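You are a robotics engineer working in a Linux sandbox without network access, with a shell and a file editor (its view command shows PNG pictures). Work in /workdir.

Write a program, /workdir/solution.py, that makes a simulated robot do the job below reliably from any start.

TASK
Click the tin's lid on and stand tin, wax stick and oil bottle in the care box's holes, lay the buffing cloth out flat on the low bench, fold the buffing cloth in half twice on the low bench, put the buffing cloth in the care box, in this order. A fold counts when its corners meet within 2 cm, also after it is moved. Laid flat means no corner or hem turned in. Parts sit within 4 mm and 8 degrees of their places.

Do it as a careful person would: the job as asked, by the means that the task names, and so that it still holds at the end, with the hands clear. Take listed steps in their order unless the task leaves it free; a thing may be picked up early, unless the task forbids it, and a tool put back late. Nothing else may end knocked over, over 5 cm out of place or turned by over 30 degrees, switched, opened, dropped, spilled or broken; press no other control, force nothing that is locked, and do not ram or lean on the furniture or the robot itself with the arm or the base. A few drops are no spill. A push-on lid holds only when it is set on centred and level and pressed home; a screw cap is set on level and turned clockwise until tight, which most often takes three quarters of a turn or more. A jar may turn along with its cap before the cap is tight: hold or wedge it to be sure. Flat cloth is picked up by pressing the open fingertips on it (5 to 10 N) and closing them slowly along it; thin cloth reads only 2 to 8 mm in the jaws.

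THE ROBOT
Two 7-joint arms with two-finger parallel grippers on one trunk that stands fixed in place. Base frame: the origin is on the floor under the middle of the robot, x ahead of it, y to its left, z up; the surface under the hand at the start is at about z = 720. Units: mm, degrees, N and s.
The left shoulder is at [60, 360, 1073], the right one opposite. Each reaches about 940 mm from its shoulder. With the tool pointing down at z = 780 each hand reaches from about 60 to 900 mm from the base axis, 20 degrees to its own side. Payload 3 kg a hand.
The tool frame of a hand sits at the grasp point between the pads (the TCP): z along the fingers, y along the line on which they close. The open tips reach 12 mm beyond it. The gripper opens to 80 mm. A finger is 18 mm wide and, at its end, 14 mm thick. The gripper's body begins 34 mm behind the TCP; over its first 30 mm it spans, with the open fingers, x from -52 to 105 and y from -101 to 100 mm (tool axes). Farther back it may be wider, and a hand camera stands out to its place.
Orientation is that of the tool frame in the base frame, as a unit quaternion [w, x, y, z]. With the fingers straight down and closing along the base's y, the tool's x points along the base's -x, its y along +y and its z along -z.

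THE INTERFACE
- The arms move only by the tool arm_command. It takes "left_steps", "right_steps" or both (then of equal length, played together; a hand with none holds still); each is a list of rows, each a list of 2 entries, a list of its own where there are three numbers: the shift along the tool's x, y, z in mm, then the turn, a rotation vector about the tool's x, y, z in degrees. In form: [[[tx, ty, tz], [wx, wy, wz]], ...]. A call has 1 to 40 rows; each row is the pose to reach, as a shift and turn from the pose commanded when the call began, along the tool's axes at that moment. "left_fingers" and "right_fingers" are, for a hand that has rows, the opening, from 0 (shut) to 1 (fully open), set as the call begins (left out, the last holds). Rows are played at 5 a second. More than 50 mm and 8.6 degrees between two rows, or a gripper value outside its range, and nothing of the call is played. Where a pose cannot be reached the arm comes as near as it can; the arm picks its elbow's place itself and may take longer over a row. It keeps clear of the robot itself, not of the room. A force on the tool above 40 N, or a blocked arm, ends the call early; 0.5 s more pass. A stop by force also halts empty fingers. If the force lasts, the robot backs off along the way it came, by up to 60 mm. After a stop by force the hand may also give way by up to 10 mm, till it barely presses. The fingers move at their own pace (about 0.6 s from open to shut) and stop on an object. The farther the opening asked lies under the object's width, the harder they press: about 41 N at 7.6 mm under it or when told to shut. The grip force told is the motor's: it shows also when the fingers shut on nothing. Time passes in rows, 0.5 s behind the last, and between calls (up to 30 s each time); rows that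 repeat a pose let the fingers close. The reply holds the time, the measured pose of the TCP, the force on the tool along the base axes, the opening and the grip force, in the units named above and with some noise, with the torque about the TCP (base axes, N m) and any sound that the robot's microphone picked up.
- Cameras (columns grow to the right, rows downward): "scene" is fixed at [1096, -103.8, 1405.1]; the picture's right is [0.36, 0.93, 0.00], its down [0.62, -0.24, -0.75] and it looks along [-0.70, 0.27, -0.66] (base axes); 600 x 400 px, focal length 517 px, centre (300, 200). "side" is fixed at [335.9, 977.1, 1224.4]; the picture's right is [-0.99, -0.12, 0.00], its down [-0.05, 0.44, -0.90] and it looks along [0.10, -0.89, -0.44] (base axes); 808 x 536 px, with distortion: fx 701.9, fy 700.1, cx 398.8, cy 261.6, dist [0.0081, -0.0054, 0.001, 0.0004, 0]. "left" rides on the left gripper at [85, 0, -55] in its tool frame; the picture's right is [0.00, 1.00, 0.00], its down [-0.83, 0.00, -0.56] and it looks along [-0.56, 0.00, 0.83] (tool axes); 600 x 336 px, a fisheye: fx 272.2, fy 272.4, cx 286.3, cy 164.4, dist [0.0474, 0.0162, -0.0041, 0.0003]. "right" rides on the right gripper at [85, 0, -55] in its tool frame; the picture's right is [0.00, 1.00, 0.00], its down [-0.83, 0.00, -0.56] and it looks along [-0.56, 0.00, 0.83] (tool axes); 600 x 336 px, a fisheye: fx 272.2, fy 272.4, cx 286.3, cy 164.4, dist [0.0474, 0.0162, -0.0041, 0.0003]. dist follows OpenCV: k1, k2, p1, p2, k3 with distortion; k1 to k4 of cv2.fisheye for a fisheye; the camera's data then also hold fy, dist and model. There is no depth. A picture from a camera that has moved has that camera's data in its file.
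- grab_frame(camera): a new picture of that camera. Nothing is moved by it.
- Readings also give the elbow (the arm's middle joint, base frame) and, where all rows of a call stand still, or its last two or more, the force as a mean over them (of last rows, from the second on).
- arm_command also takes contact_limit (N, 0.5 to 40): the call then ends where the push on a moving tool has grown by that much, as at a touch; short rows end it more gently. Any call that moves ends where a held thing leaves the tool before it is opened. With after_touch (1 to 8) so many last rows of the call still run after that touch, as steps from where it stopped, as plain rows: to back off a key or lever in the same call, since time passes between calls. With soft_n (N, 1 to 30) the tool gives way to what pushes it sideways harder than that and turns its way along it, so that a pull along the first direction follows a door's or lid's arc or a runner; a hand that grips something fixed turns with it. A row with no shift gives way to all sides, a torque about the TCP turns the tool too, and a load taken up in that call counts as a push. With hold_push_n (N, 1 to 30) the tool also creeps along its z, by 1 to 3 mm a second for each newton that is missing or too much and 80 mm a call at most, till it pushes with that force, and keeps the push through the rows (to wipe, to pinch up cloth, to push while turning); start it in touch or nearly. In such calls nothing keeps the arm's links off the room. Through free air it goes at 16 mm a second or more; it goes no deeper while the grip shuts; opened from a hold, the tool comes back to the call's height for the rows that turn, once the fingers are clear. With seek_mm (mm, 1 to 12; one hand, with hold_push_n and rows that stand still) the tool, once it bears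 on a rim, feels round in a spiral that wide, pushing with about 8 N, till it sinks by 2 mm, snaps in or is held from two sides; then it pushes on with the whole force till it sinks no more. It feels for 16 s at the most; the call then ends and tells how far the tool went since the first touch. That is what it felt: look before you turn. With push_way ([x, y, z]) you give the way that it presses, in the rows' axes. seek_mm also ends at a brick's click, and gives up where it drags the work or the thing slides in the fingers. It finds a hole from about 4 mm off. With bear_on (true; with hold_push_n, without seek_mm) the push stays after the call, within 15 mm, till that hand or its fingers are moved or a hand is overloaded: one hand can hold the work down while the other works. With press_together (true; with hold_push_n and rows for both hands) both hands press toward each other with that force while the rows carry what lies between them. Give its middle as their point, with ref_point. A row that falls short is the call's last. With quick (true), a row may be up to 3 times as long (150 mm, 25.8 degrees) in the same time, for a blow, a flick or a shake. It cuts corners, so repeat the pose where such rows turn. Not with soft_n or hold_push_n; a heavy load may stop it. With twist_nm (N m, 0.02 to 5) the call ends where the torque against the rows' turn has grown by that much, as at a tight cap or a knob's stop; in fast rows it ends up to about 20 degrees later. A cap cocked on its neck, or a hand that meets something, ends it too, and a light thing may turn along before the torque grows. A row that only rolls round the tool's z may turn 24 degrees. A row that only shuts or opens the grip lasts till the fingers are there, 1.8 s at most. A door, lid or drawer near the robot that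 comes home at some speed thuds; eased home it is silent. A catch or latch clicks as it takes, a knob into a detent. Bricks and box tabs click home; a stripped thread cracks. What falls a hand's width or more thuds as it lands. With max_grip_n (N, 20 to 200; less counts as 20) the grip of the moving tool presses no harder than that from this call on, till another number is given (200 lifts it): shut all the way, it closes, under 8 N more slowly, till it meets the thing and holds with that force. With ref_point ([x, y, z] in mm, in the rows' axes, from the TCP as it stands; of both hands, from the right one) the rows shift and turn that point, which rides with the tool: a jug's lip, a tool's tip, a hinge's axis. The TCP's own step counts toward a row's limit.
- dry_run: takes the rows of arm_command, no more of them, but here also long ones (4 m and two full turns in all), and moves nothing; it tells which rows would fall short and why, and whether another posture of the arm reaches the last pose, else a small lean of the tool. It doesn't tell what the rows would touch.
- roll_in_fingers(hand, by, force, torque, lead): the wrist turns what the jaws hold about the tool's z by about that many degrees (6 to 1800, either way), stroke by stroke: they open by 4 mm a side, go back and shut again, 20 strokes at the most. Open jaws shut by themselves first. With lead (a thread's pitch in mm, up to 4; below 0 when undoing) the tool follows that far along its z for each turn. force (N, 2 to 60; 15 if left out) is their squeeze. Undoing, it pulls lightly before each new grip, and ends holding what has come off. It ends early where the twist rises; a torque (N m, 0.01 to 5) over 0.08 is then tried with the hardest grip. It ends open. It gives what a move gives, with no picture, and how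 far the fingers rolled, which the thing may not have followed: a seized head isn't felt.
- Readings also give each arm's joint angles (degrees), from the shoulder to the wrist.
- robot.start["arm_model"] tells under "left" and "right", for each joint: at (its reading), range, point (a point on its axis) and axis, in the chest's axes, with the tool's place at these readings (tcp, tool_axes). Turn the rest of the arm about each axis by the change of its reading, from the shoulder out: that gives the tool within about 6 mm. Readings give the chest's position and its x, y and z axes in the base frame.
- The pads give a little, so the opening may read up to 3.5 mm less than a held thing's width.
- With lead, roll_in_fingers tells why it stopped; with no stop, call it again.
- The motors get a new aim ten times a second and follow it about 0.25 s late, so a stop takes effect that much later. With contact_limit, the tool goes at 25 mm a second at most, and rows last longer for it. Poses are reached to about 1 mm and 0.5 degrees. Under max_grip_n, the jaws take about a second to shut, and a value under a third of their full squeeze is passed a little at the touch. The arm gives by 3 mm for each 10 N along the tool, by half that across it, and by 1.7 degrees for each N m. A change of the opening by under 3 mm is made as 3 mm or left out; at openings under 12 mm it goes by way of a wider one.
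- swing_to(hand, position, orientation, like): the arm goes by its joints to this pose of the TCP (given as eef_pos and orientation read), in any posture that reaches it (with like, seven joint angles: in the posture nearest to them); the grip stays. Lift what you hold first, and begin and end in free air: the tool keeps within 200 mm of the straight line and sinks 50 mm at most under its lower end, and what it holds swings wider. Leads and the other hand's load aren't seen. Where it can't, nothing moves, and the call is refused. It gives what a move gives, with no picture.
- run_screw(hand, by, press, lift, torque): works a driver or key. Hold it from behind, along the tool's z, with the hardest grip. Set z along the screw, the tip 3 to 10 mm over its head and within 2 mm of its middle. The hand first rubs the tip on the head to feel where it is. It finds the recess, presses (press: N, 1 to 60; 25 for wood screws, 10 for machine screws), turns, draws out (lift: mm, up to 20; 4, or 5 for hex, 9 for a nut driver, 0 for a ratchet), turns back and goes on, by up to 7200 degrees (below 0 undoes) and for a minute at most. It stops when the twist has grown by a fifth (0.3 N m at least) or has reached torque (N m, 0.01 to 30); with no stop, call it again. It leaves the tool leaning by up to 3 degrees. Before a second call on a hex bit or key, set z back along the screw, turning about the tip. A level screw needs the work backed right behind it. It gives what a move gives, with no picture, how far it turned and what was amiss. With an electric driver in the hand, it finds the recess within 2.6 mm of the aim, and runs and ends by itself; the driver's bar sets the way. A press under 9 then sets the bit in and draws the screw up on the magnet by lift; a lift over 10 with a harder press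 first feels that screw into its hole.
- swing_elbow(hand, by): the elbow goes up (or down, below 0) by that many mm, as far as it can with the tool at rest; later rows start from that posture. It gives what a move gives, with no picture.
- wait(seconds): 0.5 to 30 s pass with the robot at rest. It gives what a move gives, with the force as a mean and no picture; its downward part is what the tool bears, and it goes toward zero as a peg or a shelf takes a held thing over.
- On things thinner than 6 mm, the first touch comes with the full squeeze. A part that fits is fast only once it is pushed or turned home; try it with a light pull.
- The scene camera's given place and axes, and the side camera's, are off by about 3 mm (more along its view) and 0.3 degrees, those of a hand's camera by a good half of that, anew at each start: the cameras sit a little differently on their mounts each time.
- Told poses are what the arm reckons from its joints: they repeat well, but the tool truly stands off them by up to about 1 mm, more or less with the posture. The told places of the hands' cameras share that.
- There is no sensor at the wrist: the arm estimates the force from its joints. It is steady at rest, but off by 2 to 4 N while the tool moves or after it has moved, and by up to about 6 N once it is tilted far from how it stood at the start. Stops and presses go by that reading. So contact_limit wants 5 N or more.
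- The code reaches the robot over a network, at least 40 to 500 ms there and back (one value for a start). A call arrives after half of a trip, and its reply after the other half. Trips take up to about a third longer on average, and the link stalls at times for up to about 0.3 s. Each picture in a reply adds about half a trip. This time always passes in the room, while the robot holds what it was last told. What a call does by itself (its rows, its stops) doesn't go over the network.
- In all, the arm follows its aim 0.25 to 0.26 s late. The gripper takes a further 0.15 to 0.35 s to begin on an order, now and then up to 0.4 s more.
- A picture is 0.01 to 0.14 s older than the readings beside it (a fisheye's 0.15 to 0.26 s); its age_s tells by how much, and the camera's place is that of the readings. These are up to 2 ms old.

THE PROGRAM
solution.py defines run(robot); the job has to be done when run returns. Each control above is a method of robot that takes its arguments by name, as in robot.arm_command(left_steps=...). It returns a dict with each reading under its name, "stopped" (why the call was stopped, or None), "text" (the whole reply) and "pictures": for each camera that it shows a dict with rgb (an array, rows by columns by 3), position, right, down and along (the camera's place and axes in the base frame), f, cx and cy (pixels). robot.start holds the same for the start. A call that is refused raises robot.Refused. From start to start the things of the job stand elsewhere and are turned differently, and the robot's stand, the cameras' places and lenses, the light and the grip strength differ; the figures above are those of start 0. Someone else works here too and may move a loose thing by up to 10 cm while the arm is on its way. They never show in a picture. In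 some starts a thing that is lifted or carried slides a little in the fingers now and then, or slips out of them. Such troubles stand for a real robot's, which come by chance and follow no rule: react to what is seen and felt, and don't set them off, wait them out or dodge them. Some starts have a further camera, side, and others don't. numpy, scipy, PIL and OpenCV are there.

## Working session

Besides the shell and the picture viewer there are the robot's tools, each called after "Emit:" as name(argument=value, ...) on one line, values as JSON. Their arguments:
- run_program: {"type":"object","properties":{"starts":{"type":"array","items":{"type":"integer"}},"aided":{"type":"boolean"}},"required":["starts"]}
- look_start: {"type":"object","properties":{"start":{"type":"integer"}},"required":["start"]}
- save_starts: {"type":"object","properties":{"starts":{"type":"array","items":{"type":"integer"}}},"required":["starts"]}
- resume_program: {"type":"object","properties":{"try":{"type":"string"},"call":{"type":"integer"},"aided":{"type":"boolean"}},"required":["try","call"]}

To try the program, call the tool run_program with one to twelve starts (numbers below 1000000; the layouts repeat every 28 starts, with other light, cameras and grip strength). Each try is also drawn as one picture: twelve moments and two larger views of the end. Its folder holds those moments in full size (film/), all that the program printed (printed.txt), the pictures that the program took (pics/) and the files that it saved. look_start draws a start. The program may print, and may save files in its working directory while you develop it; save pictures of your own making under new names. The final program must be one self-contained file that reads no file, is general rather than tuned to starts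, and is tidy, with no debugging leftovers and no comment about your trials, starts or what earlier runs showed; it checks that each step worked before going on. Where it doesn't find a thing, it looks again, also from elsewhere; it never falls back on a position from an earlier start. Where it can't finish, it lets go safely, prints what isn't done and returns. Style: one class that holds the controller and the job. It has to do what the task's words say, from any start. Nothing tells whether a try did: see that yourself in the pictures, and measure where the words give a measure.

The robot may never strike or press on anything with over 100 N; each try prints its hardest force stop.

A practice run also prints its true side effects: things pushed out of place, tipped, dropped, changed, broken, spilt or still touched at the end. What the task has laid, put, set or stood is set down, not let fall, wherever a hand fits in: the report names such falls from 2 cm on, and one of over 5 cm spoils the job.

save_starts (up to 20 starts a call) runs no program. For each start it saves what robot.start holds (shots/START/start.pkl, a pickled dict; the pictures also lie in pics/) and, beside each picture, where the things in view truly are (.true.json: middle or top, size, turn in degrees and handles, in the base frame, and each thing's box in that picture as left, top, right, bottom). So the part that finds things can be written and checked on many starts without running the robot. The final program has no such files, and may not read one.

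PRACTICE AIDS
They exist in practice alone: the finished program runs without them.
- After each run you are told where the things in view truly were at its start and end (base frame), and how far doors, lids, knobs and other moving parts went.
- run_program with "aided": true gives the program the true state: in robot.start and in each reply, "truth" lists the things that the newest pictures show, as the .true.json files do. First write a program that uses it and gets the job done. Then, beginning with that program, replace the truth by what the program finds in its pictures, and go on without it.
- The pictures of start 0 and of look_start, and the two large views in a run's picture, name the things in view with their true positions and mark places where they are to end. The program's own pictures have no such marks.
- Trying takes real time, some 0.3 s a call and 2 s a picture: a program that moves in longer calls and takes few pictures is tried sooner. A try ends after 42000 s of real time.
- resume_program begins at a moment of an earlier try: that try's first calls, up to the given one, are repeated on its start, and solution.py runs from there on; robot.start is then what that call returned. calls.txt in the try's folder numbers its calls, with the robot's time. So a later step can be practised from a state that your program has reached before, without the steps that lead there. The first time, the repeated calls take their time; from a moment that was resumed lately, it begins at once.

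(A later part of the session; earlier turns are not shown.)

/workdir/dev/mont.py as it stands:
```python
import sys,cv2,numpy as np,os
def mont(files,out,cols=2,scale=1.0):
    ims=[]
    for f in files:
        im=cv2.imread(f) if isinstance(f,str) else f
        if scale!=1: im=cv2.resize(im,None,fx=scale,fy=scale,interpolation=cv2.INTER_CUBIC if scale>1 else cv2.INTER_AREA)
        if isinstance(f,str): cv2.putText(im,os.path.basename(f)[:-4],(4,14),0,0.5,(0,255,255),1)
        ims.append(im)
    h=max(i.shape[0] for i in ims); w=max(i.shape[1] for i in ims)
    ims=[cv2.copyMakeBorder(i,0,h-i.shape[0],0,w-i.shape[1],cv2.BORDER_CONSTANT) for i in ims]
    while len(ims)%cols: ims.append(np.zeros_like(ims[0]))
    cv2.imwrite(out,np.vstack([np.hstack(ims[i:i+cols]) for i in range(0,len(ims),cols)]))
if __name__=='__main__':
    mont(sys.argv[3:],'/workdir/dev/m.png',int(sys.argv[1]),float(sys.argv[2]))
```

```bash
cd /workdir; cat src/h_cloth.py
```

```text
    # ---------------------------------------------------------------- handling the cloth

    def free_edge(self):
        """The y from which on the cloth lies well clear of the board."""
        return max(self.in_box(x, 270, 0)[1] for x in (-135, 135)) + 22

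    def see_cloth(self):
        """The outline of the cloth, from high above it."""
        self.unwind('left')
        pictures = []
        for x, y in ((70, 410), (0, 50), (230, 200), (150, 650)):
            pictures.append(self.overlook(self.bench + (x, y, 0), 470))
            try:
                middle = cloth_outline(pictures, self.bench + (130, 350, 0), 600, 3).mean(0)
                break
            except RuntimeError:
                self.park('right')
        else:
            raise RuntimeError('the cloth was not found')
        if middle[1] < self.bench[1] + 330:
            self.park('right')
        middle[2] = terrain(self.box, middle) + 2
        pictures.append(self.overlook(middle - (0, 85, 0), 470))
        return cloth_outline(pictures, middle, 420, 1, middle[2])

    def holds_cloth(self, hand, least=1):
        return least < self.opening(hand) < 25

    @staticmethod
    def reaching(hand, point, side, least=0):
        """A hand at a point with its camera to one side, leaning no more than its reach asks.
        Low down it leans only so that both fingertips stay level."""
        toward = azimuth(point[:2] - SHOULDER[hand]) + (180 if extension(hand, (point, tool(side))) < 400 else 0)
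        level = side + 180 if least else toward + wrap(side - toward, 180)
        toward = level + wrap(toward - level) * np.clip((point[2] - 765) / 60, 0, 1)
        for lean in range(least, 25 if point[2] < 765 else 80, 2):
            pose = point, tool(side, lean, toward)
            if (228 if point[2] < RIM else 255) < extension(hand, pose) < 703:
                break
        return pose

    def line(self, right, span, along=90):
        """Both hands with the cloth between them, the left one so far from the right toward an azimuth."""
        return {'right': self.reaching('right', right, along + 180, 18 if span < 200 else 0),
                'left': self.reaching('left', right + span * heading(along), along)}

    def lifted(self, hands, by):
        return {hand: raised(self.aim[hand], by) for hand in hands}

    def press_on(self, poses, width):
        """Sets the fingertips on the cloth, and presses lightly."""
        self.move({hand: raised(pose, 42) for hand, pose in poses.items()},
                  {hand: raised(pose, 2) for hand, pose in poses.items()}, step=30, fingers=dict.fromkeys(poses, width))
        self.stay(poses, 6, hold_push_n=8)

    def pinch(self, poses, width, drift=None):
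        """Presses the open fingertips on the cloth and shuts them. With a drift given they shut step by step,
        while the hands go so far for each millimetre that a finger does."""
        self.press_on(poses, width)
        for opening in () if drift is None else (*np.arange(width - 7, 11.0, -7), 0):
            self.move({hand: (at(point + drift * (width - opening) / 2, self.aim[hand][0][2]), axes)
                       for hand, (point, axes) in poses.items()},
                      rest=1, fingers=dict.fromkeys(poses, float(opening)), hold_push_n=8)
        if self.stay(poses, 2, 0, hold_push_n=8):
            self.stay(poses, 2, 0, hold_push_n=8)
        self.move(self.lifted(poses, 18), step=9, fingers=dict.fromkeys(poses, 0))
        log('    pinched', width, [self.opening(hand) for hand in poses])  #D

    def let_go(self, hands, width, press=False):
        """Opens the fingers and lifts them off. If they press meanwhile, they spread the pleat that they held."""
        if press:
            self.stay(hands, 4, hold_push_n=6)
        try:
            self.stay(hands, 2, width)
        except RuntimeError:
            self.move(self.lifted(hands, 8))
            self.stay(hands, 2, width)
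        self.move(self.lifted(hands, 70), step=20)

    def hem_pose(self, hand, hem, along, inset, z, layers=1):
        """A hand's pose so far along a hem and inside it. The hem is given by the way into the cloth across it,
        the way along it, and one end or both: from that end, or from the middle."""
        inward, onward, ends = hem
        point = np.mean(ends, 0) + along * onward + inset * inward
        point[1] = max(point[1], self.free_edge() - 8)
        return self.reaching(hand, at(point, z), azimuth(-inward), 18 if layers > 1 and hand == 'right' else 0)

    def look_at_hems(self, hems, layers=1):
        """Hovers over the hems, and corrects their ends."""
        self.move({hand: raised(self.hem_pose(hand, hem, 25 * (len(hem[2]) == 1), INSET + 6, BENCH, layers), 108)
                   for hand, hem in hems.items()}, rest=2, fingers=dict.fromkeys(hems, 60))
        self.raise_elbows()
        for hand, (inward, onward, ends) in hems.items():
            picture = self.picture(hand)
            for k, end in enumerate(ends):
                ends[k] = corner(cloth_outline([picture], end, 75, 1), azimuth((2 * k - 1) * onward - inward)).point
                if np.linalg.norm(ends[k] - end) > 45:
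                    raise RuntimeError('the cloth is no longer in its place')

    def take_hems(self, hems, along=PLEAT / 2 + 8, width=PLEAT, layers=1, drift=None):
        """Pinches hems, closing along them. Several plies are taken at the very edge, so that they cannot fan out;
        the jaws' opening tells whether more than one of the open plies on the left has been caught."""
        insets = dict.fromkeys(hems, INSET) if layers == 1 else {'left': 17, 'right': 9}
        for deeper in (0, 4, 8):
            self.look_at_hems(hems, layers)
            self.pinch({hand: self.hem_pose(hand, hem, along, insets[hand] + deeper, BENCH + 12 + 2 * layers, layers)
                        for hand, hem in hems.items()}, width, drift)
            for hand in hems if layers > 1 else ():  #D
                self.picture(hand)  #D
                log('    grip', dev_rel())  #D
            hems = {hand: hem for hand, hem in hems.items()
                    if not self.holds_cloth(hand, 3.2 if layers == 2 and hand == 'left' else 1)}
            if not hems:
                return
            self.let_go(hems, width)
        raise RuntimeError('the cloth cannot be pinched')

    @staticmethod
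    def side_hems(corners):
        across = unit(corners[1] - corners[0] + (corners[2] - corners[3] if len(corners) > 2 else 0))
        onward = np.cross(across, UP)
        return {'right': (across, onward, list(corners[::3])), 'left': (-across, onward, list(corners[1:3]))}

    def take_sides(self, corners, *how):
        """Both hands pinch the cloth's sides: next to the near corners, or in the middle if all four are given.
        Tells how far apart they hold it, and toward which azimuth."""
        self.take_hems(self.side_hems(corners), *how)
        tips = {hand: position + 6 * axes[:, 2] for hand, (position, axes) in self.aim.items()}
        return np.linalg.norm(tips['left'] - tips['right']), azimuth(tips['left'] - tips['right'])

    def lay(self, end, way, path, span, along=90, first=()):
        """Lets the hanging cloth down so that it trails flat behind the hands, which go toward an azimuth
        till the right one is at the given end."""
        legs = []
        for above, before in path:
            point = end + above * UP - before * heading(way)
            inward = heading(way) * np.sign((SHOULDER['right'] - point[:2]) @ heading(way)[:2])
            reach = np.interp(point[2], (760, 850, 950), (835, 885, 912))
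            back = next((d for d in range(0, 400, 3)
                         if np.linalg.norm((point + d * inward)[:2] - SHOULDER['right']) < reach), 0)
            legs.append(self.line(point + back * inward, span, along))
        self.raise_elbows(['left'])
        self.move(*first, legs[0], step=35, rest=2)
        if not all(self.holds_cloth(hand) for hand in SHOULDER):
            raise RuntimeError('the cloth has slipped out')
        self.raise_elbows()
        self.move(*legs[1:], step=25)

    def farthest(self, reach):
        """The right hand's greatest x along the free edge."""
        return SHOULDER['right'][0] + np.sqrt(max(reach ** 2 - (self.free_edge() + INSET - SHOULDER['right'][1]) ** 2, 0))

    def withdraw_right(self):
        position, axes = self.aim['right']
        apart = self.reaching('right', at(position - (0, 40, 0), max(position[2], 900)), azimuth(axes[:, 0]))
        away = at((430, min(self.bench[1] - 20, position[1])), 1020)
        left, turned = self.aim['left']
        aside = max(300 - np.linalg.norm((left - position)[:2]), 0) * unit(at(left - position, 0))
        lifted = {'right': self.reaching('right', at(position, max(position[2], 890)), azimuth(axes[:, 0])),
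                  'left': self.reaching('left', at(left + aside, max(left[2], 890)), azimuth(turned[:, 0]))}
        self.move(lifted, {'right': apart}, {'right': (away, tool(260))})
        self.unwind('right')

    def trail_cloth(self, hand):
        """Lays the cloth down trailing from one hand, so that its lowest corner comes to lie far out."""
        other = 'left' if hand == 'right' else 'right'
        position = self.aim[hand][0]
        self.move({hand: self.reaching(hand, at(position, max(position[2], 980)), azimuth(self.aim[hand][1][:, 0])),
                   other: self.aim[other]}, fingers={other: 80})
        self.raise_elbows()
        if hand == 'right':
            self.move({'left': (at(SHOULDER['left'] + (400, 330), 1150), tool(120))})
        else:
            self.withdraw_right()
        y = self.free_edge() + (40 if hand == 'right' else 170)
        near, far = self.near_end(400)[0], self.farthest(880) - 30
        self.move(*({hand: self.reaching(hand, at((x, y), z), 270 if hand == 'right' else 90)}
                    for x, z in ((far - 60, 1170), (far, 1080), (near + 60, 920), (near, BENCH + 40))), step=35)
        self.let_go([hand], 60)

    def drop_cloth(self):
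        """After a step with the cloth has failed: lays down what is held of it, and frees the hands.
        Tells whether it was laid down trailing."""
        trailed = False
        try:
            self.stay(SHOULDER, 2)
            hand = next((hand for hand in ('right', 'left') if self.holds_cloth(hand)), None)
            if hand and max(position[2] for position, _ in self.aim.values()) > RIM + 20:
                self.trail_cloth(hand)
                trailed = True
            elif min(position[2] for position, _ in self.aim.values()) < RIM + 20:
                self.let_go(list(SHOULDER), 24)
            self.withdraw_right()
        except RuntimeError as error:
            log('ERROR (drop)', error)  #D
            self.free_hands()
        return trailed

    def free_hands(self):
        """Lowers what is held, lets go and parks both arms, whatever has gone wrong."""
        for hand in SHOULDER:
            if self.holds_cloth(hand) and self.aim[hand][0][2] > RIM + 20:
                self.attempt(self.move, {hand: (at(self.aim[hand][0], RIM), self.aim[hand][1])}, contact_limit=8)
            self.attempt(self.stay, [hand], 2, 60)
        for hand in ('right', 'left') * 2:
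            self.attempt(self.park, hand)

    # ---------------------------------------------------------------- laying the cloth flat

    def hang_up(self, outline, handle):
        """The left hand takes the cloth by its edge, as near to a point as it can, and holds it up."""
        poses = []
        if outline[:, 1].min() < self.bench[1] + 200:
            self.park('right')
        for end in sorted(outline[::12], key=lambda point: np.linalg.norm((point - handle)[:2])):
            near = outline[np.linalg.norm(outline - end, axis=1) < 25]
            inward = np.cross(at(np.linalg.svd(near[:, :2] - near[:, :2].mean(0))[2][0], 0), UP)
            if cv2.pointPolygonTest(outline[:, :2].astype(np.float32), (end + 10 * inward)[:2].tolist(), False) < 0:
                inward = -inward
            point = at(end + 18 * inward, terrain(self.box, end + 18 * inward) + 15)
            x, y, _ = point - self.bench
            if x > -160 and y < 690 and 330 < np.linalg.norm(point[:2] - SHOULDER['left']) < 770:
                poses.append((point, tool(120 + wrap(azimuth(inward) - 120, 180))))
        pose = next(filter(None, (self.choose('left', None, poses[k:k + 4], 50, poses[k][0][2] - 15)
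                                  for k in range(0, len(poses), 4))), None)
        if pose is None:
            raise RuntimeError('the left hand cannot get at the cloth')
        log('    handle', handle[:2].round(), 'taken', pose[0][:2].round())  #D
        self.move({'left': (at(pose[0], 900), pose[1])})
        self.pinch({'left': pose}, PLEAT)
        if not self.holds_cloth('left'):
            raise RuntimeError('the cloth was missed')
        top = at((480, 350), 1400)
        self.move({'left': raised(self.aim['left'], 150)},
                  {'left': (top, tool(90)), 'right': self.facing(at(top, 1080), 370)}, rest=2, fingers={'right': 80})
        self.raise_elbows(['left'])

    @staticmethod
    def facing(point, distance):
        """The pose from which the right camera looks level at a point, toward the left."""
        axes = tool(275, 56, 95)
        return point - axes @ (distance * CAMERA_ALONG + CAMERA_AT), axes

    def catch_lowest_corner(self):
        """The right hand takes the lowest tip of the hanging cloth, which is a corner; tells how low it hung."""
        top, picture = self.aim['left'][0], self.picture('right')
        sight = lowest_sight(picture)
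        tip = picture['position'] + sight * np.linalg.norm((top - picture['position'])[:2]) / np.linalg.norm(sight[:2])
        lift = np.clip(985 - tip[2], -120, 60)
        tip = tip + lift * UP
        self.move({'left': raised(self.aim['left'], lift), 'right': self.facing(tip, 250)}, rest=2)
        for _ in range(3):
            pictures = [self.look('right', self.facing(tip + (x, 0, 0), 250)) for x in (0, -90, 90)]
            origins, sights = np.array([p['position'] for p in pictures]), np.array([lowest_sight(p) for p in pictures])
            tip, miss = meeting(origins, sights)
            tip[2] = (origins + sights * np.einsum('ij,ij->i', tip - origins, sights)[:, None])[:, 2].min()
            log('    tip', tip.round(), 'miss %.1f' % miss, dev_tip(tip))  #D
            if np.linalg.norm((tip - top)[:2]) > 160 or tip[2] < 900:
                break
            grip, axes = tip + 13 * UP + 3 * heading(90), tool(270, 90, 90)
            self.move({'right': (grip - 110 * heading(90), axes)}, {'right': (grip, axes)}, step=30)
            self.stay(['right'], 3, 0)
            if self.holds_cloth('right'):
                return np.linalg.norm(self.aim['left'][0] - grip)
            self.move({'right': (grip - 130 * heading(90), axes)}, fingers={'right': 80})
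        raise RuntimeError('the lowest corner of the cloth was not caught')

    def near_end(self, hang):
        """Where the right hand ends when it lays cloth toward the robot: as far out as its reach allows."""
        x = np.clip(self.farthest(912) - hang - 45, self.bench[0] - 135, 480)
        return np.array([x, self.free_edge() + INSET, BENCH + 17])

    def take_next_corner(self, length):
        """Lays the cloth down between both hands, so that a second corner points outward, and takes that."""
        span = length - 15
        along = 90 - np.degrees(np.arccos(min(375 / span, 1)))
        self.lay(self.near_end(330) + 25 * UP, 180, taut(300, 370), span, along)
        self.let_go(['left'], 80)
        held = at(self.aim['right'][0], BENCH + 2)
        middle = held + 200 * heading(along) + 200 * heading(along - 90)
        outline = cloth_outline([self.look('left', self.viewpoint(middle, 420, 90, 20))], middle, 300, 2)
        apex = corner(outline, along - 110)
        log('    apex', apex.point.round(), 'from held %.0f' % np.linalg.norm(held - apex.point), 'length %.0f' % length)  #D
        if not (190 if apex.clean else 220) < np.linalg.norm(held - apex.point) < 390:
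            raise RuntimeError('no neighbouring corner came out')
        hem = unit(held - apex.point)
        self.take_hems({'left': (hem, np.cross(hem, UP), [apex.point])})

    def lay_outward(self):
        """Stretches the held hem and lets the cloth down away from the robot, so that its free corners lie near.
        The far part is left folded back widely, because a wide flap falls open again and a narrow one does not."""
        y = self.free_edge() + INSET + 6
        span = np.clip(np.linalg.norm(self.aim['left'][0] - self.aim['right'][0]) - 15, 240, 285)
        self.move(self.lifted(SHOULDER, 50), self.line(at((460, y), 850), span), step=35)
        self.raise_elbows(['left'])
        self.move(self.line(at((460, y), BENCH + 362), span), step=35, rest=1)
        self.move({'left': (self.aim['left'][0] + (0, 340 - span, 0), self.aim['left'][1])}, step=5, contact_limit=5)
        span = self.aim['left'][0][1] - self.aim['right'][0][1] - 10
        log('    span %.0f' % span)  #D
        self.lay(np.array([np.clip(self.farthest(835), self.bench[0] + 110, 695), y, BENCH + 37]), 0, SWEEP, span)
        self.let_go(list(SHOULDER), 60)

    def lay_inward(self):
        """Lets the cloth down toward the robot, so that it lies flat but for the held hem."""
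        hang, span = CLOTH - PLEAT - 8, CLOTH - 2 * INSET + 2
        self.lay(self.near_end(hang), 180, taut(hang, hang + 45), span, first=[self.lifted(SHOULDER, 90)])
        self.let_go(list(SHOULDER), PLEAT, press=True)

    def smooth(self, corners):
        """Presses on the near corners and draws them out, which pulls the ridges out of the cloth."""
        hems = self.side_hems(corners[:2])
        self.look_at_hems(hems)
        poses = {hand: self.hem_pose(hand, hem, 14, 13, BENCH + 14) for hand, hem in hems.items()}
        point = poses['left'][0]
        if np.linalg.norm(point[:2] - SHOULDER['left']) < 490:
            poses['left'] = point + UP, tool(90, 10, azimuth(SHOULDER['left'] - point[:2]))
        self.stay(SHOULDER, 2, 0)
        self.press_on(poses, 0)
        room = min(self.aim[hand][0][0] for hand in SHOULDER) - self.bench[0] + 180
        pull = np.clip(CLOTH + 8 - sides(corners)[1::2].min(), 0, max(room, 10))
        out = (CLOTH - np.linalg.norm(hems['left'][2][0] - hems['right'][2][0])) / 2 + 4
        log('    smooth pull %.0f out %.0f' % (pull, out))  #D
        self.move({hand: (self.aim[hand][0] - pull * onward - out * inward, self.aim[hand][1])
                   for hand, (inward, onward, _) in hems.items()}, step=6, rest=1, hold_push_n=6)
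        self.move(self.lifted(SHOULDER, 15), step=15)
        self.let_go(list(SHOULDER), 30)

    def flatten(self, trailed):
        """Lays the cloth flat, and gives its corners. Each round improves on the last, or begins anew by hanging it up."""
        done = []
        while self.reading['clock'] < PATIENCE:
            outline = self.see_cloth()
            corners, stray = quad(outline)
            shortest, share = sides(corners).min(), area(outline) / CLOTH ** 2
            log('  sheet area %.2f' % share, sides(corners).round(), 'stray %.0f' % stray, done[-1:], dev_cloth())  #D
            smoothed = done[-2:].count('smooth')
            if shortest > (343 if smoothed < 2 else 337) and stray < 8:
                return corners
            DEV.enough()  #D
            right, left = corner(outline, 225), corner(outline, 135)
            near = left.point - right.point
            width = np.linalg.norm(near) * (share > 0.5 and abs(azimuth(near) - 90) < 25)
            try:
                if shortest > 290 and stray < 25 and smoothed < 2 and done[-1:] != ['out']:
                    done.append('smooth')
                    self.smooth(corners)
                elif done[-1:] == ['out'] and right.clean and left.clean and 334 < width < 364:
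                    self.take_sides([right.point, left.point])
                    done.append('in')
                    self.lay_inward()
                elif 235 < width < 375 and done.count('out') < 3 + done.count('in') // 2:
                    self.take_sides([right.point, left.point])
                    done.append('out')
                    self.lay_outward()
                else:
                    if share < 0.35 and shortest > 140 and stray < 22:
                        handle = corners[2] + 110 * unit(corners[3] - corners[2])
                    elif trailed:
                        handle = corner(outline, 0).point - (100, 0, 0)
                    elif done:
                        handle = left.point - 140 * unit(near) if left.clean else right.point + 140 * unit(near)
                    else:
                        handle = outline.mean(0)
                    done, trailed = [], False
                    self.hang_up(outline, handle)
                    self.take_next_corner(self.catch_lowest_corner())
                    self.lay_outward()
                    done = ['out']
                self.withdraw_right()
            except RuntimeError as error:
                log('ERROR', error)  #D
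                trailed = self.drop_cloth()
                done = [] if trailed else done + ['out'] * (done[-1:] == ['out'])
        raise RuntimeError('the cloth does not come to lie flat')

    # ---------------------------------------------------------------- folding the cloth and putting it in

    def tip_over(self, way):
        """Opens the fingers on the standing crease, and sweeps it over toward an azimuth."""
        self.stay(SHOULDER, 2, 24)
        self.move(*({hand: (position + far * heading(way) + high * UP, axes) for hand, (position, axes) in self.aim.items()}
                    for far, high in ((10, 10), (32, 12))), step=8)
        self.move(self.lifted(SHOULDER, 60), step=20)

    def press_crease(self, way, ground):
        """Lets go of the standing crease, strokes it over toward an azimuth and presses it flat, which evens the plies."""
        held = dict(self.aim)

        def poses(far, high):
            return {hand: (at(position + far * heading(way), ground + 12 + high), axes) for hand, (position, axes) in held.items()}
        self.stay(SHOULDER, 2, 22)
        self.move(poses(0, 48), step=15)
        self.move(poses(-26, 48), rest=1, fingers=dict.fromkeys(SHOULDER, 0))
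        self.move(poses(-26, 22), poses(4, 18), poses(13, 8), step=9)
        self.stay(SHOULDER, 4, hold_push_n=5)
        self.move(poses(13, 80), step=20)

    def leave(self, way, how, ground=BENCH):  #D
        if how == 'sweep': self.tip_over(way)  #D
        elif how == 'flat': self.press_crease(way, ground)  #D
        else: self.let_go(list(SHOULDER), 22)  #D

    def see_folded(self, middle, length, hand='left'):
        """The corners of the folded cloth, which has to be of the given length and half its own width."""
        side = 90 if hand == 'left' else 270
        picture = self.overlook(middle - 30 * heading(side), 240 + length / 2, side, hand)
        corners, stray = quad(cloth_outline([picture], middle, 320, 1, middle[2]))
        log('  == folded', length, sides(corners).round(), 'stray %.0f' % stray, dev_cloth() if length > 200 else dev_rel())  #D
        if abs(sides(corners) - (CLOTH / 2, length) * 2).max() > 28 or stray > 25:
            raise RuntimeError('the cloth is not folded evenly')
        return corners

    def see_quartered(self, middle, hand='left'):
        """The corners of the cloth folded in four; its own corners, which lie far left, have to meet."""
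        corners = self.see_folded(middle, CLOTH / 2, hand)
        picture = self.overlook(corners[2], 200, 90 if hand == 'left' else 270, hand)
        outline = cloth_outline([picture], corners[2], 70, 0.5, middle[2])
        spread = corner_spread(outline, azimuth(corners[2] - corners[0]))
        log('  == spread %.1f' % spread)  #D
        if spread > DEV.spread:
            raise RuntimeError('the corners of the cloth do not meet')
        return corners

    def fold_once(self, corners):
        """Lifts the flat cloth by its middle line, and lays it down doubled, lengthwise away from the robot."""
        span, along = CLOTH - 2 * INSET + 2, self.take_sides(corners, -1.5)[1]
        middle = (self.aim['left'][0] + self.aim['right'][0]) / 2
        first = [self.line(at(middle - span / 2 * heading(a), z), span, a)
                 for a, z in ((along, 830), (along, 935), (60, 935), (30, 935))]
        end = np.array([360, self.free_edge() + 26, BENCH + 21])
        self.lay(end, 270, taut(155, 200) if DEV.path1 == 'taut' else STEEP * (1, 1.1), span, 0, first)
        self.leave(270, DEV.leave1)
        self.withdraw_right()
        return self.see_folded(at(end + (span / 2, 68, 0), BENCH + 3), CLOTH)

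    def lay_quartered(self, span, along):
        first = [self.line(at(self.aim['right'][0], z), span, along) for z in (830, 945)]
        end = np.array([np.clip(self.farthest(890) - 175, 440, 520), self.free_edge() + INSET, BENCH + 25])
        self.lay(end, 180, STEEP * (1, 1.06), span, first=first)
        self.leave(180, DEV.leave2)
        self.withdraw_right()
        return self.see_quartered(at(end + (68, span / 2, 0), BENCH + 4))

    def fold_again(self, corners):
        """Lifts the halved cloth by its middle, and lays it down with the new crease toward the robot."""
        return self.lay_quartered(*self.take_sides(corners, 2, DEV.w2, 2, 0 * UP if DEV.slow else None))

    def take_spine(self, corners):
        drift = DEV.drift * unit(corners[2] - corners[1])
        return self.take_sides(corners[:2], DEV.w3 / 2 - 4, DEV.w3, 4, drift if DEV.drift else None)

    def put_in_box(self, corners):
        """Takes the folded cloth by its last crease, and lets it down flat into the box."""
        self.find_box()
        self.unwind('left')
        self.move({'left': self.reaching('left', at(corners[1], 950), 90), 'right': (at((430, self.bench[1] - 20), 1020), tool(260))})
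        span, along = self.take_spine(corners)
        end, yaw = self.in_box(-69, -42 - span / 2, FLOOR + 25), azimuth(self.box.axes[:, 0])
        first = [self.line(at(self.aim['right'][0] + (x, 0, 0), z), span, along) for x, z in ((40, 830), (60, 1025))]
        first.append(self.line(at(end + STEEP[0, 1] * heading(yaw), 1025), span, yaw + 90))
        self.lay(end, yaw + 180, STEEP, span, yaw + 90, first)
        self.leave(yaw + 180, DEV.leave3, FLOOR)
        self.move(self.lifted(SHOULDER, 70))
        self.move({'left': (at((500, self.bench[1] + 450), 1050), tool(110))})
        self.unwind('right')
        self.see_quartered(self.in_box(0, -39, FLOOR + 4), 'right')

    def pack_cloth(self):
        """Lays the cloth flat, folds it twice and puts it in; begins anew if one of these did not come out right."""
        trailed = False
        while True:
            try:
                corners = self.flatten(trailed)
                log('  == flat'); DEV.vary()  #D
                return self.put_in_box(DEV.practise(self.fold_again(self.fold_once(corners))))
            except RuntimeError as error:
                log('ERROR', error)  #D
                DEV.enough()  #D
                trailed = self.drop_cloth()
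                if self.reading['clock'] > PATIENCE:
                    raise
```

```bash
cd /workdir; cat src/a_head.py src/f_ctl.py src/i_job.py src/z_dev.py dev/c6.py
```

```text
"""Packs a wood care box: lid on the tin; tin, wax stick and oil bottle into their holes;
the buffing cloth laid flat, folded twice and put in. Units: mm, degrees, N; base frame."""
from functools import lru_cache
from types import SimpleNamespace

import cv2
import numpy as np
from scipy.optimize import minimize
from scipy.spatial.transform import Rotation

UP = np.array([0.0, 0.0, 1.0])
SHOULDER = {'left': np.array([60.0, 360.0]), 'right': np.array([60.0, -360.0])}
CAMERA_AT = np.array([85.0, 0.0, -55.0])
CAMERA_ALONG = np.array([-0.5616, 0.0, 0.8275])

# Heights of the bench, the board and the parts of the box.
BENCH, BOARD, FLOOR, INSERT, RIM = 720.0, 737.0, 743.0, 761.0, 777.0

# Holes in the box's own frame: x, y and half the width.
HOLES = {'tin': (-65.5, 116.0, 27.8), 'stick': (9.8, 116.0, 11.3), 'bottle': (72.0, 116.0, 19.4)}

# Outlines from the middle of the foot to the middle of the top: radius, height and colour up to there.
PROFILES = {
    'lid': [(27.5, 0, 'green'), (27.5, 11, 'green'), (0, 12, 'green')],
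    'bottle': [(18, 0, 'glass'), (18, 18, 'glass'), (18, 53, 'grey'), (18, 65, 'glass'), (15, 72, 'glass'),
               (9.5, 77, 'glass'), (9.5, 92, 'cap'), (0, 92, 'cap')],
    'open tin': [(26, 0, 'mirror'), (26, 3, 'grey'), (26, 22, 'green'), (26, 34, 'grey'), (24, 34, 'grey'),
                 (0, 34, 'polish')],
    'tin': [(26, 0, 'mirror'), (26, 3, 'grey'), (26, 22, 'green'), (26, 26, 'grey'), (27.5, 26, 'green'),
            (27.5, 37, 'green'), (0, 38, 'green')],
    'stick': [(10, 0, 'wax'), (10, 23, 'wax'), (10, 50, 'grey'), (10, 57, 'wax'), (7.5, 62, 'wax'), (0, 62, 'wax')],
}
TELLTALES = {'lid': ('green',), 'bottle': ('glass',), 'open tin': ('polish', 'green'), 'tin': ('green',),
             'stick': ('wax',)}

# How high over a thing's foot the grasp point goes.
GRIP_HEIGHT = {'lid': 15, 'bottle': 65, 'open tin': 26, 'tin': 41, 'stick': 54}

# Side of the square cloth, how far inside a hem the middle of a pinching finger goes, and how much a pinch gathers.
CLOTH, INSET, PLEAT = 350.0, 14.0, 40.0

# The way down for a cloth folded in four, steep so that its plies land together: height over the end, distance to it.
STEEP = np.array([(166, 165), (143, 147), (127, 108), (81, 80), (31, 35), (11, 5), (0, 0)], float)

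# The way down for the open cloth, level at first so that its hem trails from the first touch.
SWEEP = [(291, 290), (250, 190), (200, 115), (150, 62), (100, 28), (50, 8), (0, 0)]

# After so many seconds the cloth is not begun anew.
PATIENCE = 4200


class CareBoxJob:
    """The controller of both arms, and the job."""

    def __init__(self, robot):
        self.robot = robot
        self.reading = robot.start
        self.aim = {hand: self.pose(hand) for hand in SHOULDER}
        self.white = {hand: bench_tint(robot.start['pictures'][hand]) for hand in SHOULDER}
        self.camera_error = {hand: np.zeros(2) for hand in SHOULDER}
        self.box = None
        self.bench = None
        self.things = {}
        self.load = None
        self.sounds = ''
        self.lid_on = False

    # ---------------------------------------------------------------- arms and cameras

    @staticmethod
    def attempt(step, *arguments, **options):
        """Does a step if it can; tells whether it could."""
        try:
            step(*arguments, **options)
        except RuntimeError as error:
            log('ERROR (attempt)', step.__name__, error)  #D
            return False
        return True

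    def pose(self, hand):
        w, x, y, z = self.reading[hand + '_orientation']
        return np.array(self.reading[hand + '_eef_pos'], float), Rotation.from_quat([x, y, z, w]).as_matrix()

    def opening(self, hand):
        return self.reading[hand + '_opening']

    def rows(self, hand, path):
        position, axes = self.aim[hand]
        return [[((p - position) @ axes).tolist(), Rotation.from_matrix(axes.T @ a).as_rotvec(degrees=True).tolist()]
                for p, a in path]

    def play(self, paths, fingers=None, **options):
        """Plays a list of poses for each hand; tells whether a touch ended it. Any other stop is an error."""
        feeling = 'contact_limit' in options or 'hold_push_n' in options
        for first in range(0, len(next(iter(paths.values()))), 40):
            call = {hand + '_steps': self.rows(hand, path[first:first + 40]) for hand, path in paths.items()}
            call.update({hand + '_fingers': width / 80 for hand, width in (fingers or {}).items()})
            self.reading = self.robot.arm_command(**call, **options)
            self.sounds += str(self.reading.get('heard') or '')
            stopped, short = self.reading['stopped'], any('out of reach' in key for key in self.reading)
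            dev_call(self, paths, first, options)  #D
            for hand, path in paths.items():
                (position, axes), (goal, goal_axes) = self.pose(hand), path[first:first + 40][-1]
                if stopped or feeling or np.linalg.norm(position - goal) > 2:
                    self.aim[hand] = position, axes
                else:
                    self.aim[hand] = goal, goal_axes
            if stopped and 'left the tool' in stopped:
                self.load = None
            elif stopped and feeling:
                return True
            if stopped or short:
                raise RuntimeError(stopped or 'an arm fell short')
        return False

    def move(self, *legs, step=45, pace=8, rest=0, fingers=None, **options):
        """Goes straight through the legs, each of which gives a pose for one hand or both."""
        paths = {hand: [self.aim[hand]] for leg in legs for hand in leg}
        for leg in legs:
            ends = {hand: leg.get(hand, path[-1]) for hand, path in paths.items()}
            count = max(rows_needed(hand, paths[hand][-1], end, step, pace) for hand, end in ends.items())
            for hand, end in ends.items():
                paths[hand] += between(hand, paths[hand][-1], end, count)
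        return self.play({hand: path[1:] + path[-1:] * rest for hand, path in paths.items()}, fingers, **options)

    def stay(self, hands, rows, width=None, **options):
        fingers = None if width is None else {hand: width for hand in hands}
        return self.play({hand: [self.aim[hand]] * rows for hand in hands}, fingers, **options)

    def settle(self, hand, pose, **options):
        """Moves to a pose in free air and takes out what the arm misses it by."""
        self.move({hand: pose}, rest=2, **options)
        if np.linalg.norm(self.pose(hand)[0] - pose[0]) > 0.4:
            self.aim[hand] = self.pose(hand)
            self.move({hand: pose}, rest=1)

    def swing(self, hand, pose):
        """Goes through free air to a pose, and arrives with the elbow up."""
        reach = azimuth(pose[0][:2] - SHOULDER[hand])
        roll = twist(hand, *pose)[1] - 180 - reach
        sign = 1 if hand == 'right' else -1
        x, y, z, w = Rotation.from_matrix(pose[1]).as_quat().tolist()
        try:
            self.reading = self.robot.swing_to(hand=hand, position=pose[0].tolist(), orientation=[w, x, y, z],
                                               like=[float(sign * reach), 20, 0, 110, 0, 60, float(-sign * roll)])
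        except self.robot.Refused as refusal:
            raise RuntimeError(str(refusal)) from refusal
        dev_call(self, {hand: [pose]}, 0, {'swing': 1})  #D
        self.aim[hand] = self.pose(hand)
        if self.reading['stopped']:
            raise RuntimeError(self.reading['stopped'])

    def can_follow(self, hand, poses):
        if not all(at_ease(hand, pose) for pose in poses):
            return False
        path = [self.aim[hand]]
        for pose in poses:
            path += between(hand, path[-1], pose, min(rows_needed(hand, path[-1], pose, 200, 40), 39 // len(poses)))
        reply = self.robot.dry_run(**{hand + '_steps': self.rows(hand, path[1:])})
        dev_dry(self, hand, poses, reply)  #D
        return not any('fall short' in key for key in reply)

    def picture(self, hand):
        reply = self.robot.grab_frame(camera=hand)
        picture = dict(reply['pictures'][hand])
        across, down = self.camera_error[hand]
        picture['position'] = picture['position'] + across * picture['right'] + down * picture['down']
        dev_picture(self, hand, picture, reply)  #D
        load = self.load if self.load and self.load.hand == hand else None
        return prepare(picture, self.white[hand], self.pose(hand), self.opening(hand), load)

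    @staticmethod
    def viewpoint(target, distance, side=180, slant=0):
        """The pose from which a hand's camera looks at a point from above, or by a slant from its own side."""
        axes = tool(side, 34 - slant)
        return target - axes @ (distance * CAMERA_ALONG + CAMERA_AT), axes

    def look(self, hand, pose):
        self.move({hand: pose}, rest=2, fingers=None if self.load else {hand: 80})
        return self.picture(hand)

    def overlook(self, target, distance, side=90, hand='left'):
        """A picture of a point from as nearly above as the arm allows."""
        poses = [self.viewpoint(target, distance, side, slant) for slant in range(0, 60, 5)]
        picture = self.look(hand, next((pose for pose in poses if extension(hand, pose) < 680), poses[-1]))
        self.raise_elbows([hand])
        return picture

    def rise(self, hand, z):
        position, axes = self.aim[hand]
        if position[2] < z - 1:
            away = position[:2] - SHOULDER[hand]
            clear = SHOULDER[hand] + unit(away) * np.clip(np.linalg.norm(away), 400, 720)
            self.move({hand: (at(position, min(z, max(position[2], 830))), axes)}, {hand: (at(clear, z), axes)})

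    def park(self, hand):
        place = at(SHOULDER[hand] + (440, 0), 1100)
        if np.linalg.norm(self.aim[hand][0] - place) > 10:
            if not self.attempt(self.rise, hand, 950) and self.aim[hand][0][2] < 880:
                self.attempt(self.move, {hand: raised(self.aim[hand], 890 - self.aim[hand][0][2])})
            self.swing(hand, (place, tool(180)))

    def unwind(self, hand):
        """Brings an arm whose elbow has wandered back into a plain posture."""
        joints = self.reading[hand + '_joint angles']
        if max(abs(joints[2]), abs(joints[4])) > 25:
            self.rise(hand, 950)
            position, axes = self.aim[hand]
            away = SHOULDER[hand] + 540 * unit(position[:2] - SHOULDER[hand])
            self.swing(hand, (at(away, 1000), tool(150 if hand == 'left' else 260)))

    def raise_elbows(self, hands=tuple(SHOULDER)):
        """Lifts an elbow that has wandered sideways, with the tool at rest."""
        for hand in hands:
            joints = self.reading[hand + '_joint angles']
            if abs(joints[1]) > 12 and abs(joints[2]) > 30:
                try:
                    self.reading = self.robot.swing_elbow(hand=hand, by=200)
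                except self.robot.Refused:
                    continue
                dev_call(self, {hand: [self.aim[hand]]}, 0, {'elbow': 1})  #D
                self.aim[hand] = self.pose(hand)

    # ---------------------------------------------------------------- the job

    def take_stock(self):
        """Looks where the box stands, and if that is news, where the things are."""
        if self.find_box():
            names = ['tin'] if self.lid_on else ['lid', 'open tin']
            self.survey([name for name in names + ['stick', 'bottle'] if not (self.load and self.load.name == name)
                         and not (name in self.things and self.in_hole(name, self.things[name]))])

    def recover(self):
        """After a step with the small things has failed: sets down what is still held, and frees the hands."""
        self.stay(SHOULDER, 3)
        if self.load and self.opening(self.load.hand) < 8:
            self.load = None
        for hand in SHOULDER:
            holds = self.load and self.load.hand == hand
            self.move({hand: raised(self.aim[hand], max(900 - self.aim[hand][0][2], 0))},
                      fingers=None if holds else {hand: 80})
        if self.load and (self.load.hand == 'right' or self.load.name == 'lid'):
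            self.put_aside()
        self.take_stock()
        if self.load:
            self.put_aside()

    def persist(self, step, *arguments, tries=4):
        for _ in range(tries - 1):
            try:
                return step(*arguments)
            except RuntimeError as error:
                log('ERROR', error)  #D
                self.attempt(self.recover)
        return step(*arguments)


import pickle, time, traceback
DEV = SimpleNamespace(n=0, truth=None, t=time.time())
TRUE = {'open tin': 'polish tin', 'tin': 'polish tin', 'lid': 'polish lid', 'stick': 'wax stick', 'bottle': 'oil bottle', 'cloth': 'buffing cloth', 'box': 'care box'}
def log(*a):
    with open('log.txt', 'a') as f: print(*a, file=f)
def true(name):
    for t in DEV.truth or []:
        if t['name'] == TRUE[name] and 'centre' in t: return t
def dev_call(job, paths, first, options):
    DEV.n += 1; r = job.reading; DEV.truth = r.get('truth')
    known = ('eef_pos', 'orientation', 'force', 'torque', 'opening', 'angles', 'elbow', 'chest', 'clock', 'text', 'pictures', 'truth', 'stopped', 'joints allow', 'stops so far')
    extra = {k: v for k, v in r.items() if not any(w in k for w in known)}
    for h, p in paths.items():
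        pm, rm = job.pose(h); g = p[first:first + 40][-1]
        log(f'  #{DEV.n} {h[0]} t={r["clock"]} rt={time.time()-DEV.t:.0f} n={len(p)} {",".join(k[:6] for k in options)} at {pm.round()} err {(pm-g[0]).round(1)} {angle_between(rm, g[1]):.1f} F {np.round(r[h+"_contact_force"])} op {r[h+"_opening"]} J {np.round(r[h+"_joint angles"]).astype(int).tolist()} {r["stopped"] or ""} {extra or ""}')
def dev_dry(job, hand, poses, reply):
    DEV.n += 1
    bad = [v for k, v in reply.items() if 'fall short' in k]
    if bad: log(f'  #{DEV.n} dry {hand} {poses[-1][0].round()} side {twist(hand, *poses[-1])[1]:.0f} FAIL', str(bad)[:140])
def dev_picture(job, hand, picture, reply):
    DEV.n += 1; DEV.truth = reply.get('truth')
    import inspect
    note = [f.function for f in inspect.stack()[2:5] if f.function not in ('look', '<listcomp>')][0]
    log(f'  #{DEV.n} picture {hand} {note}', ' '.join(f"{k[0]}{np.array(true(k)['centre']).astype(int).tolist()}/{true(k)['tilt']}" for k in ('tin', 'lid', 'stick', 'bottle') if true(k)) if not getattr(DEV, 'cloth', 0) else '')
    if getattr(DEV, 'cloth', 0) and true('cloth'): t = true('cloth'); log('     cloth', np.array(t['own_corners']).astype(int).tolist(), 'top', t['top_z'], 'open', t['lies_open'])
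    pickle.dump({'pic': picture, 'truth': DEV.truth, 'white': job.white[hand], 'load': job.load and dict(vars(job.load)), 'last': {k: v for k, v in job.reading.items() if k not in ('pictures', 'text', 'arm_model')}}, open(f'p{DEV.n:03d}_{note}.pkl', 'wb'))
def dev_thing(job, name, pose, note):
    t = true(name)
    if pose is None: return log('   ', note, name, 'None')
    log('   ', note, name, pose.middle.round(1), 'tilt %.0f az %.0f match %.2f' % (tilt(pose), azimuth(pose.axes[:, 2 if tilt(pose) > 1 else 0]), pose.match), t and f"err {(pose.middle - t['centre']).round(1)} true tilt {t['tilt']}")
def dev_cloth():
    t = true('cloth')
    if not t: return ''
    K = np.array(t['own_corners'], float)
    return 'TRUE open %.2f top %.0f sides %s diag %s z %s' % (t['lies_open'], t['top_z'], sides(K).round().astype(int).tolist(), np.linalg.norm(K[:2] - K[2:], axis=1).round().astype(int).tolist(), (K[:, 2] - 720).astype(int).tolist())
def dev_rel():
    t = true('cloth')
    if not t: return 'unseen'
    K = np.array(t['own_corners'], float); o = np.argsort(K[:, 2], kind='stable')
    return 'TRUE spread %.0f / %.0f' % tuple(max(np.linalg.norm((a - b)[:n]) for a in K for b in K) for n in (2, 3)) + ' %s top %d' % ((K - (*K[0, :2], 720)).round().astype(int).tolist(), t['top_z'])
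def dev_tip(tip):
    t = true('cloth')
    if not t: return ''
    K = np.array(t['own_corners'], float); d = K - tip
    return 'true %s z %s' % (d[np.argmin(np.linalg.norm(d, axis=1))].round().astype(int).tolist(), np.sort(d[:, 2]).astype(int).tolist())

def run(robot):
    import os, re, random
    m = re.search(r'start(\d+)', os.getcwd()); v = int(m.group(1)) if m else int(os.environ.get('V', 0))
    k = STARTS.index(v) if v in STARTS else v
    DEV.k = k - 5; DEV.spread = 36; DEV.j = k * 5
    def vary():
        DEV.k += 5; j = DEV.k
        DEV.w2 = (52, 58)[j % 2]; DEV.slow = j // 2 % 2; DEV.path1 = ('taut', 'steep')[(j // 4 + j) % 2]; DEV.leave1 = ('flat', 'sweep')[j % 3 == 2]
        DEV.leave2 = ('sweep', 'none', 'flat')[j % 3]
        log('  == variant', {k: x for k, x in vars(DEV).items() if k in ('w2', 'slow', 'path1', 'leave1', 'leave2')})
    def spine():
        DEV.j += 1; j = DEV.j
        DEV.w3, DEV.drift = ((36, 0), (30, 1), (28, 0), (40, 1))[j % 4]
        was = DEV.leave2
        DEV.leave2 = ('sweep', 'none', 'flat')[j % 3]; DEV.leave3 = ('flat', 'none')[j % 3 == 1]
        log('  == spine after', was, 'w3', DEV.w3, 'drift', DEV.drift, 'leave', DEV.leave2, DEV.leave3)
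    def practise(corners):
        for _ in range(int(os.environ.get('REPS', 3))):
            enough(); spine()
            corners = job.lay_quartered(*job.take_spine(corners))
        spine(); log('  == to box')
        return corners
    def enough():
        if time.time() - DEV.t > LIMIT: raise TimeoutError('time')
    DEV.enough, DEV.vary, DEV.practise = enough, vary, practise
    job = CareBoxJob(robot)
    try:
        job.take_stock()
        if not os.environ.get('NORIGID'):
            job.persist(job.close_tin)
            for name in HOLES: job.persist(job.stow, name)
    except Exception as e:
        log('FATAL', traceback.format_exc()[-500:])
        job.load = None; job.attempt(job.recover)
    DEV.cloth = 1
    try:
        for _ in range(int(os.environ.get('ROUNDS', 9))):
            job.pack_cloth(); log('  == boxed')
            job.park('right')
    except TimeoutError:
        log('FATAL time')
    except Exception as e:
        log('FATAL', traceback.format_exc()[-600:])
    job.free_hands()
STARTS = [196, 198, 200, 202, 204, 205, 207, 209, 213, 216, 218, 222]
LIMIT = 8400
```

```bash
cd /workdir; cat dev/story.sh dev/show.py dev/seq.py; grep -h -E "variant|grip|== folded|pinched 5|== spread" runs/022_start200/log.txt | cut -c1-260 | head -40
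```

```text
#!/bin/bash
for d in "$@"; do echo "== $d $(head -1 $d/log.txt | cut -c9-)"; grep -E "sheet|ERROR|apex|FATAL|  == " $d/log.txt | sed -e 's/TRUE open/T/' -e 's/  sheet area/ s/' -e 's/ top [0-9]*//' -e 's/ diag.*\] z/ z/' | cut -c1-140; done
import sys,pickle,glob,os; sys.path.insert(0,'/workdir/dev')
import numpy as np,cv2
from base1 import ortho,project
from mont import mont
def th(d,name):
    for t in d['truth'] or []:
        if t['name']==name and 'centre' in t: return t
def top(f,res=1.6,z=722,half=290):
    d=pickle.load(open(f,'rb')); t=th(d,'buffing cloth'); c=np.array(t['centre'])
    x0,y0=c[0]-half,c[1]-half
    o=ortho(d['pic'],x0,x0+2*half,y0,y0+2*half,z,res)[:,:,::-1].copy()
    for k in t['own_corners']: cv2.circle(o,(int((k[1]-y0)/res),int((k[0]-x0)/res)),3,(0,0,255),-1)
    cv2.putText(o,f.split('/')[-2][4:]+' '+os.path.basename(f)[1:-4]+' %.2f'%t['lies_open'],(3,14),0,0.5,(0,255,255),1)
    return o
def raw(f):
    d=pickle.load(open(f,'rb')); t=th(d,'buffing cloth'); o=d['pic']['rgb'][:,:,::-1].copy()
    if t:
      for k in project(d['pic'],np.array(t['own_corners'])): cv2.circle(o,tuple(int(v) for v in np.clip(k,-999,999)),2,(0,0,255),-1)
    cv2.putText(o,f.split('/')[-2][4:]+' '+os.path.basename(f)[1:-4],(3,14),0,0.5,(0,255,255),1)
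    return o
if __name__=='__main__':
    mode,cols,sc=sys.argv[1],int(sys.argv[2]),float(sys.argv[3])
    mont([top(f,sc) if mode=='top' else raw(f) for f in sys.argv[4:]],'/workdir/dev/m.png',cols,1 if mode=='top' else sc)
# seq.py DIR [from] [to] : top views of the last overlook before each 'sheet' line
import sys,re,glob; sys.path.insert(0,'/workdir/dev')
from show import *
def sheets(d):
    out=[]; last=None
    for l in open(d+'/log.txt'):
        m=re.match(r'  #(\d+) picture \w+ (\w+)',l)
        if m: last='%s/p%03d_%s.pkl'%(d,int(m.group(1)),m.group(2))
        if 'sheet area' in l: out.append((last,re.search(r"\[('\w+')?\]",l).group(0)))
        if 'apex' in l: out.append((last,'apex'))
    return out
if __name__=='__main__':
    ims=[]
    for a in sys.argv[3:]:
        d,lo,hi=a.split(':')
        for f,n in sheets(glob.glob('runs/'+d.replace('.','_start'))[0])[int(lo):int(hi)]:
            o=top(f,float(sys.argv[2]),half=250); cv2.putText(o,n,(3,30),0,0.5,(0,255,255),1); ims.append(o)
    mont(ims,'/workdir/dev/m.png',int(sys.argv[1]),1)
  == variant {'w2': 52, 'slow': 1, 'path1': 'taut', 'leave1': 'sweep', 'leave2': 'flat'}
  == folded 350.0 [172. 348. 168. 359.] stray 4 TRUE open 0.50 top 733 sides [352, 9, 350, 9] diag [349, 353] z [1, 1, 5, 10]
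    pinched 52 [5.2, 10.0]
    grip TRUE spread 313 / 313 [[0, 0, 1], [-313, -11, 1], [-309, -5, 5], [0, -1, 11]] top 752
    grip TRUE spread 313 / 313 [[0, 0, 1], [-313, -11, 1], [-309, -5, 5], [0, -1, 11]] top 752
  == folded 175.0 [172. 168. 184. 176.] stray 14 TRUE spread 47 / 49 [[0, 0, 3], [16, -44, 19], [0, -6, 1], [2, -4, 9]] top 741
  == spread 45.7
  == variant {'w2': 58, 'slow': 1, 'path1': 'taut', 'leave1': 'flat', 'leave2': 'none'}
  == folded 350.0 [172. 344. 172. 357.] stray 5 TRUE open 0.51 top 729 sides [349, 4, 347, 6] diag [349, 347] z [1, 1, 3, 4]
    pinched 58 [3.2, 3.6]
    grip TRUE spread 312 / 312 [[0, 0, 1], [-312, -1, 1], [-266, 27, 1], [-2, 2, 4]] top 755
    grip TRUE spread 312 / 312 [[0, 0, 1], [-312, -1, 1], [-266, 27, 1], [-2, 2, 4]] top 755
  == folded 175.0 [172. 201. 144. 158.] stray 27 TRUE spread 57 / 61 [[0, 0, 4], [21, -19, 20], [-23, 18, 1], [0, -1, 8]] top 754
```

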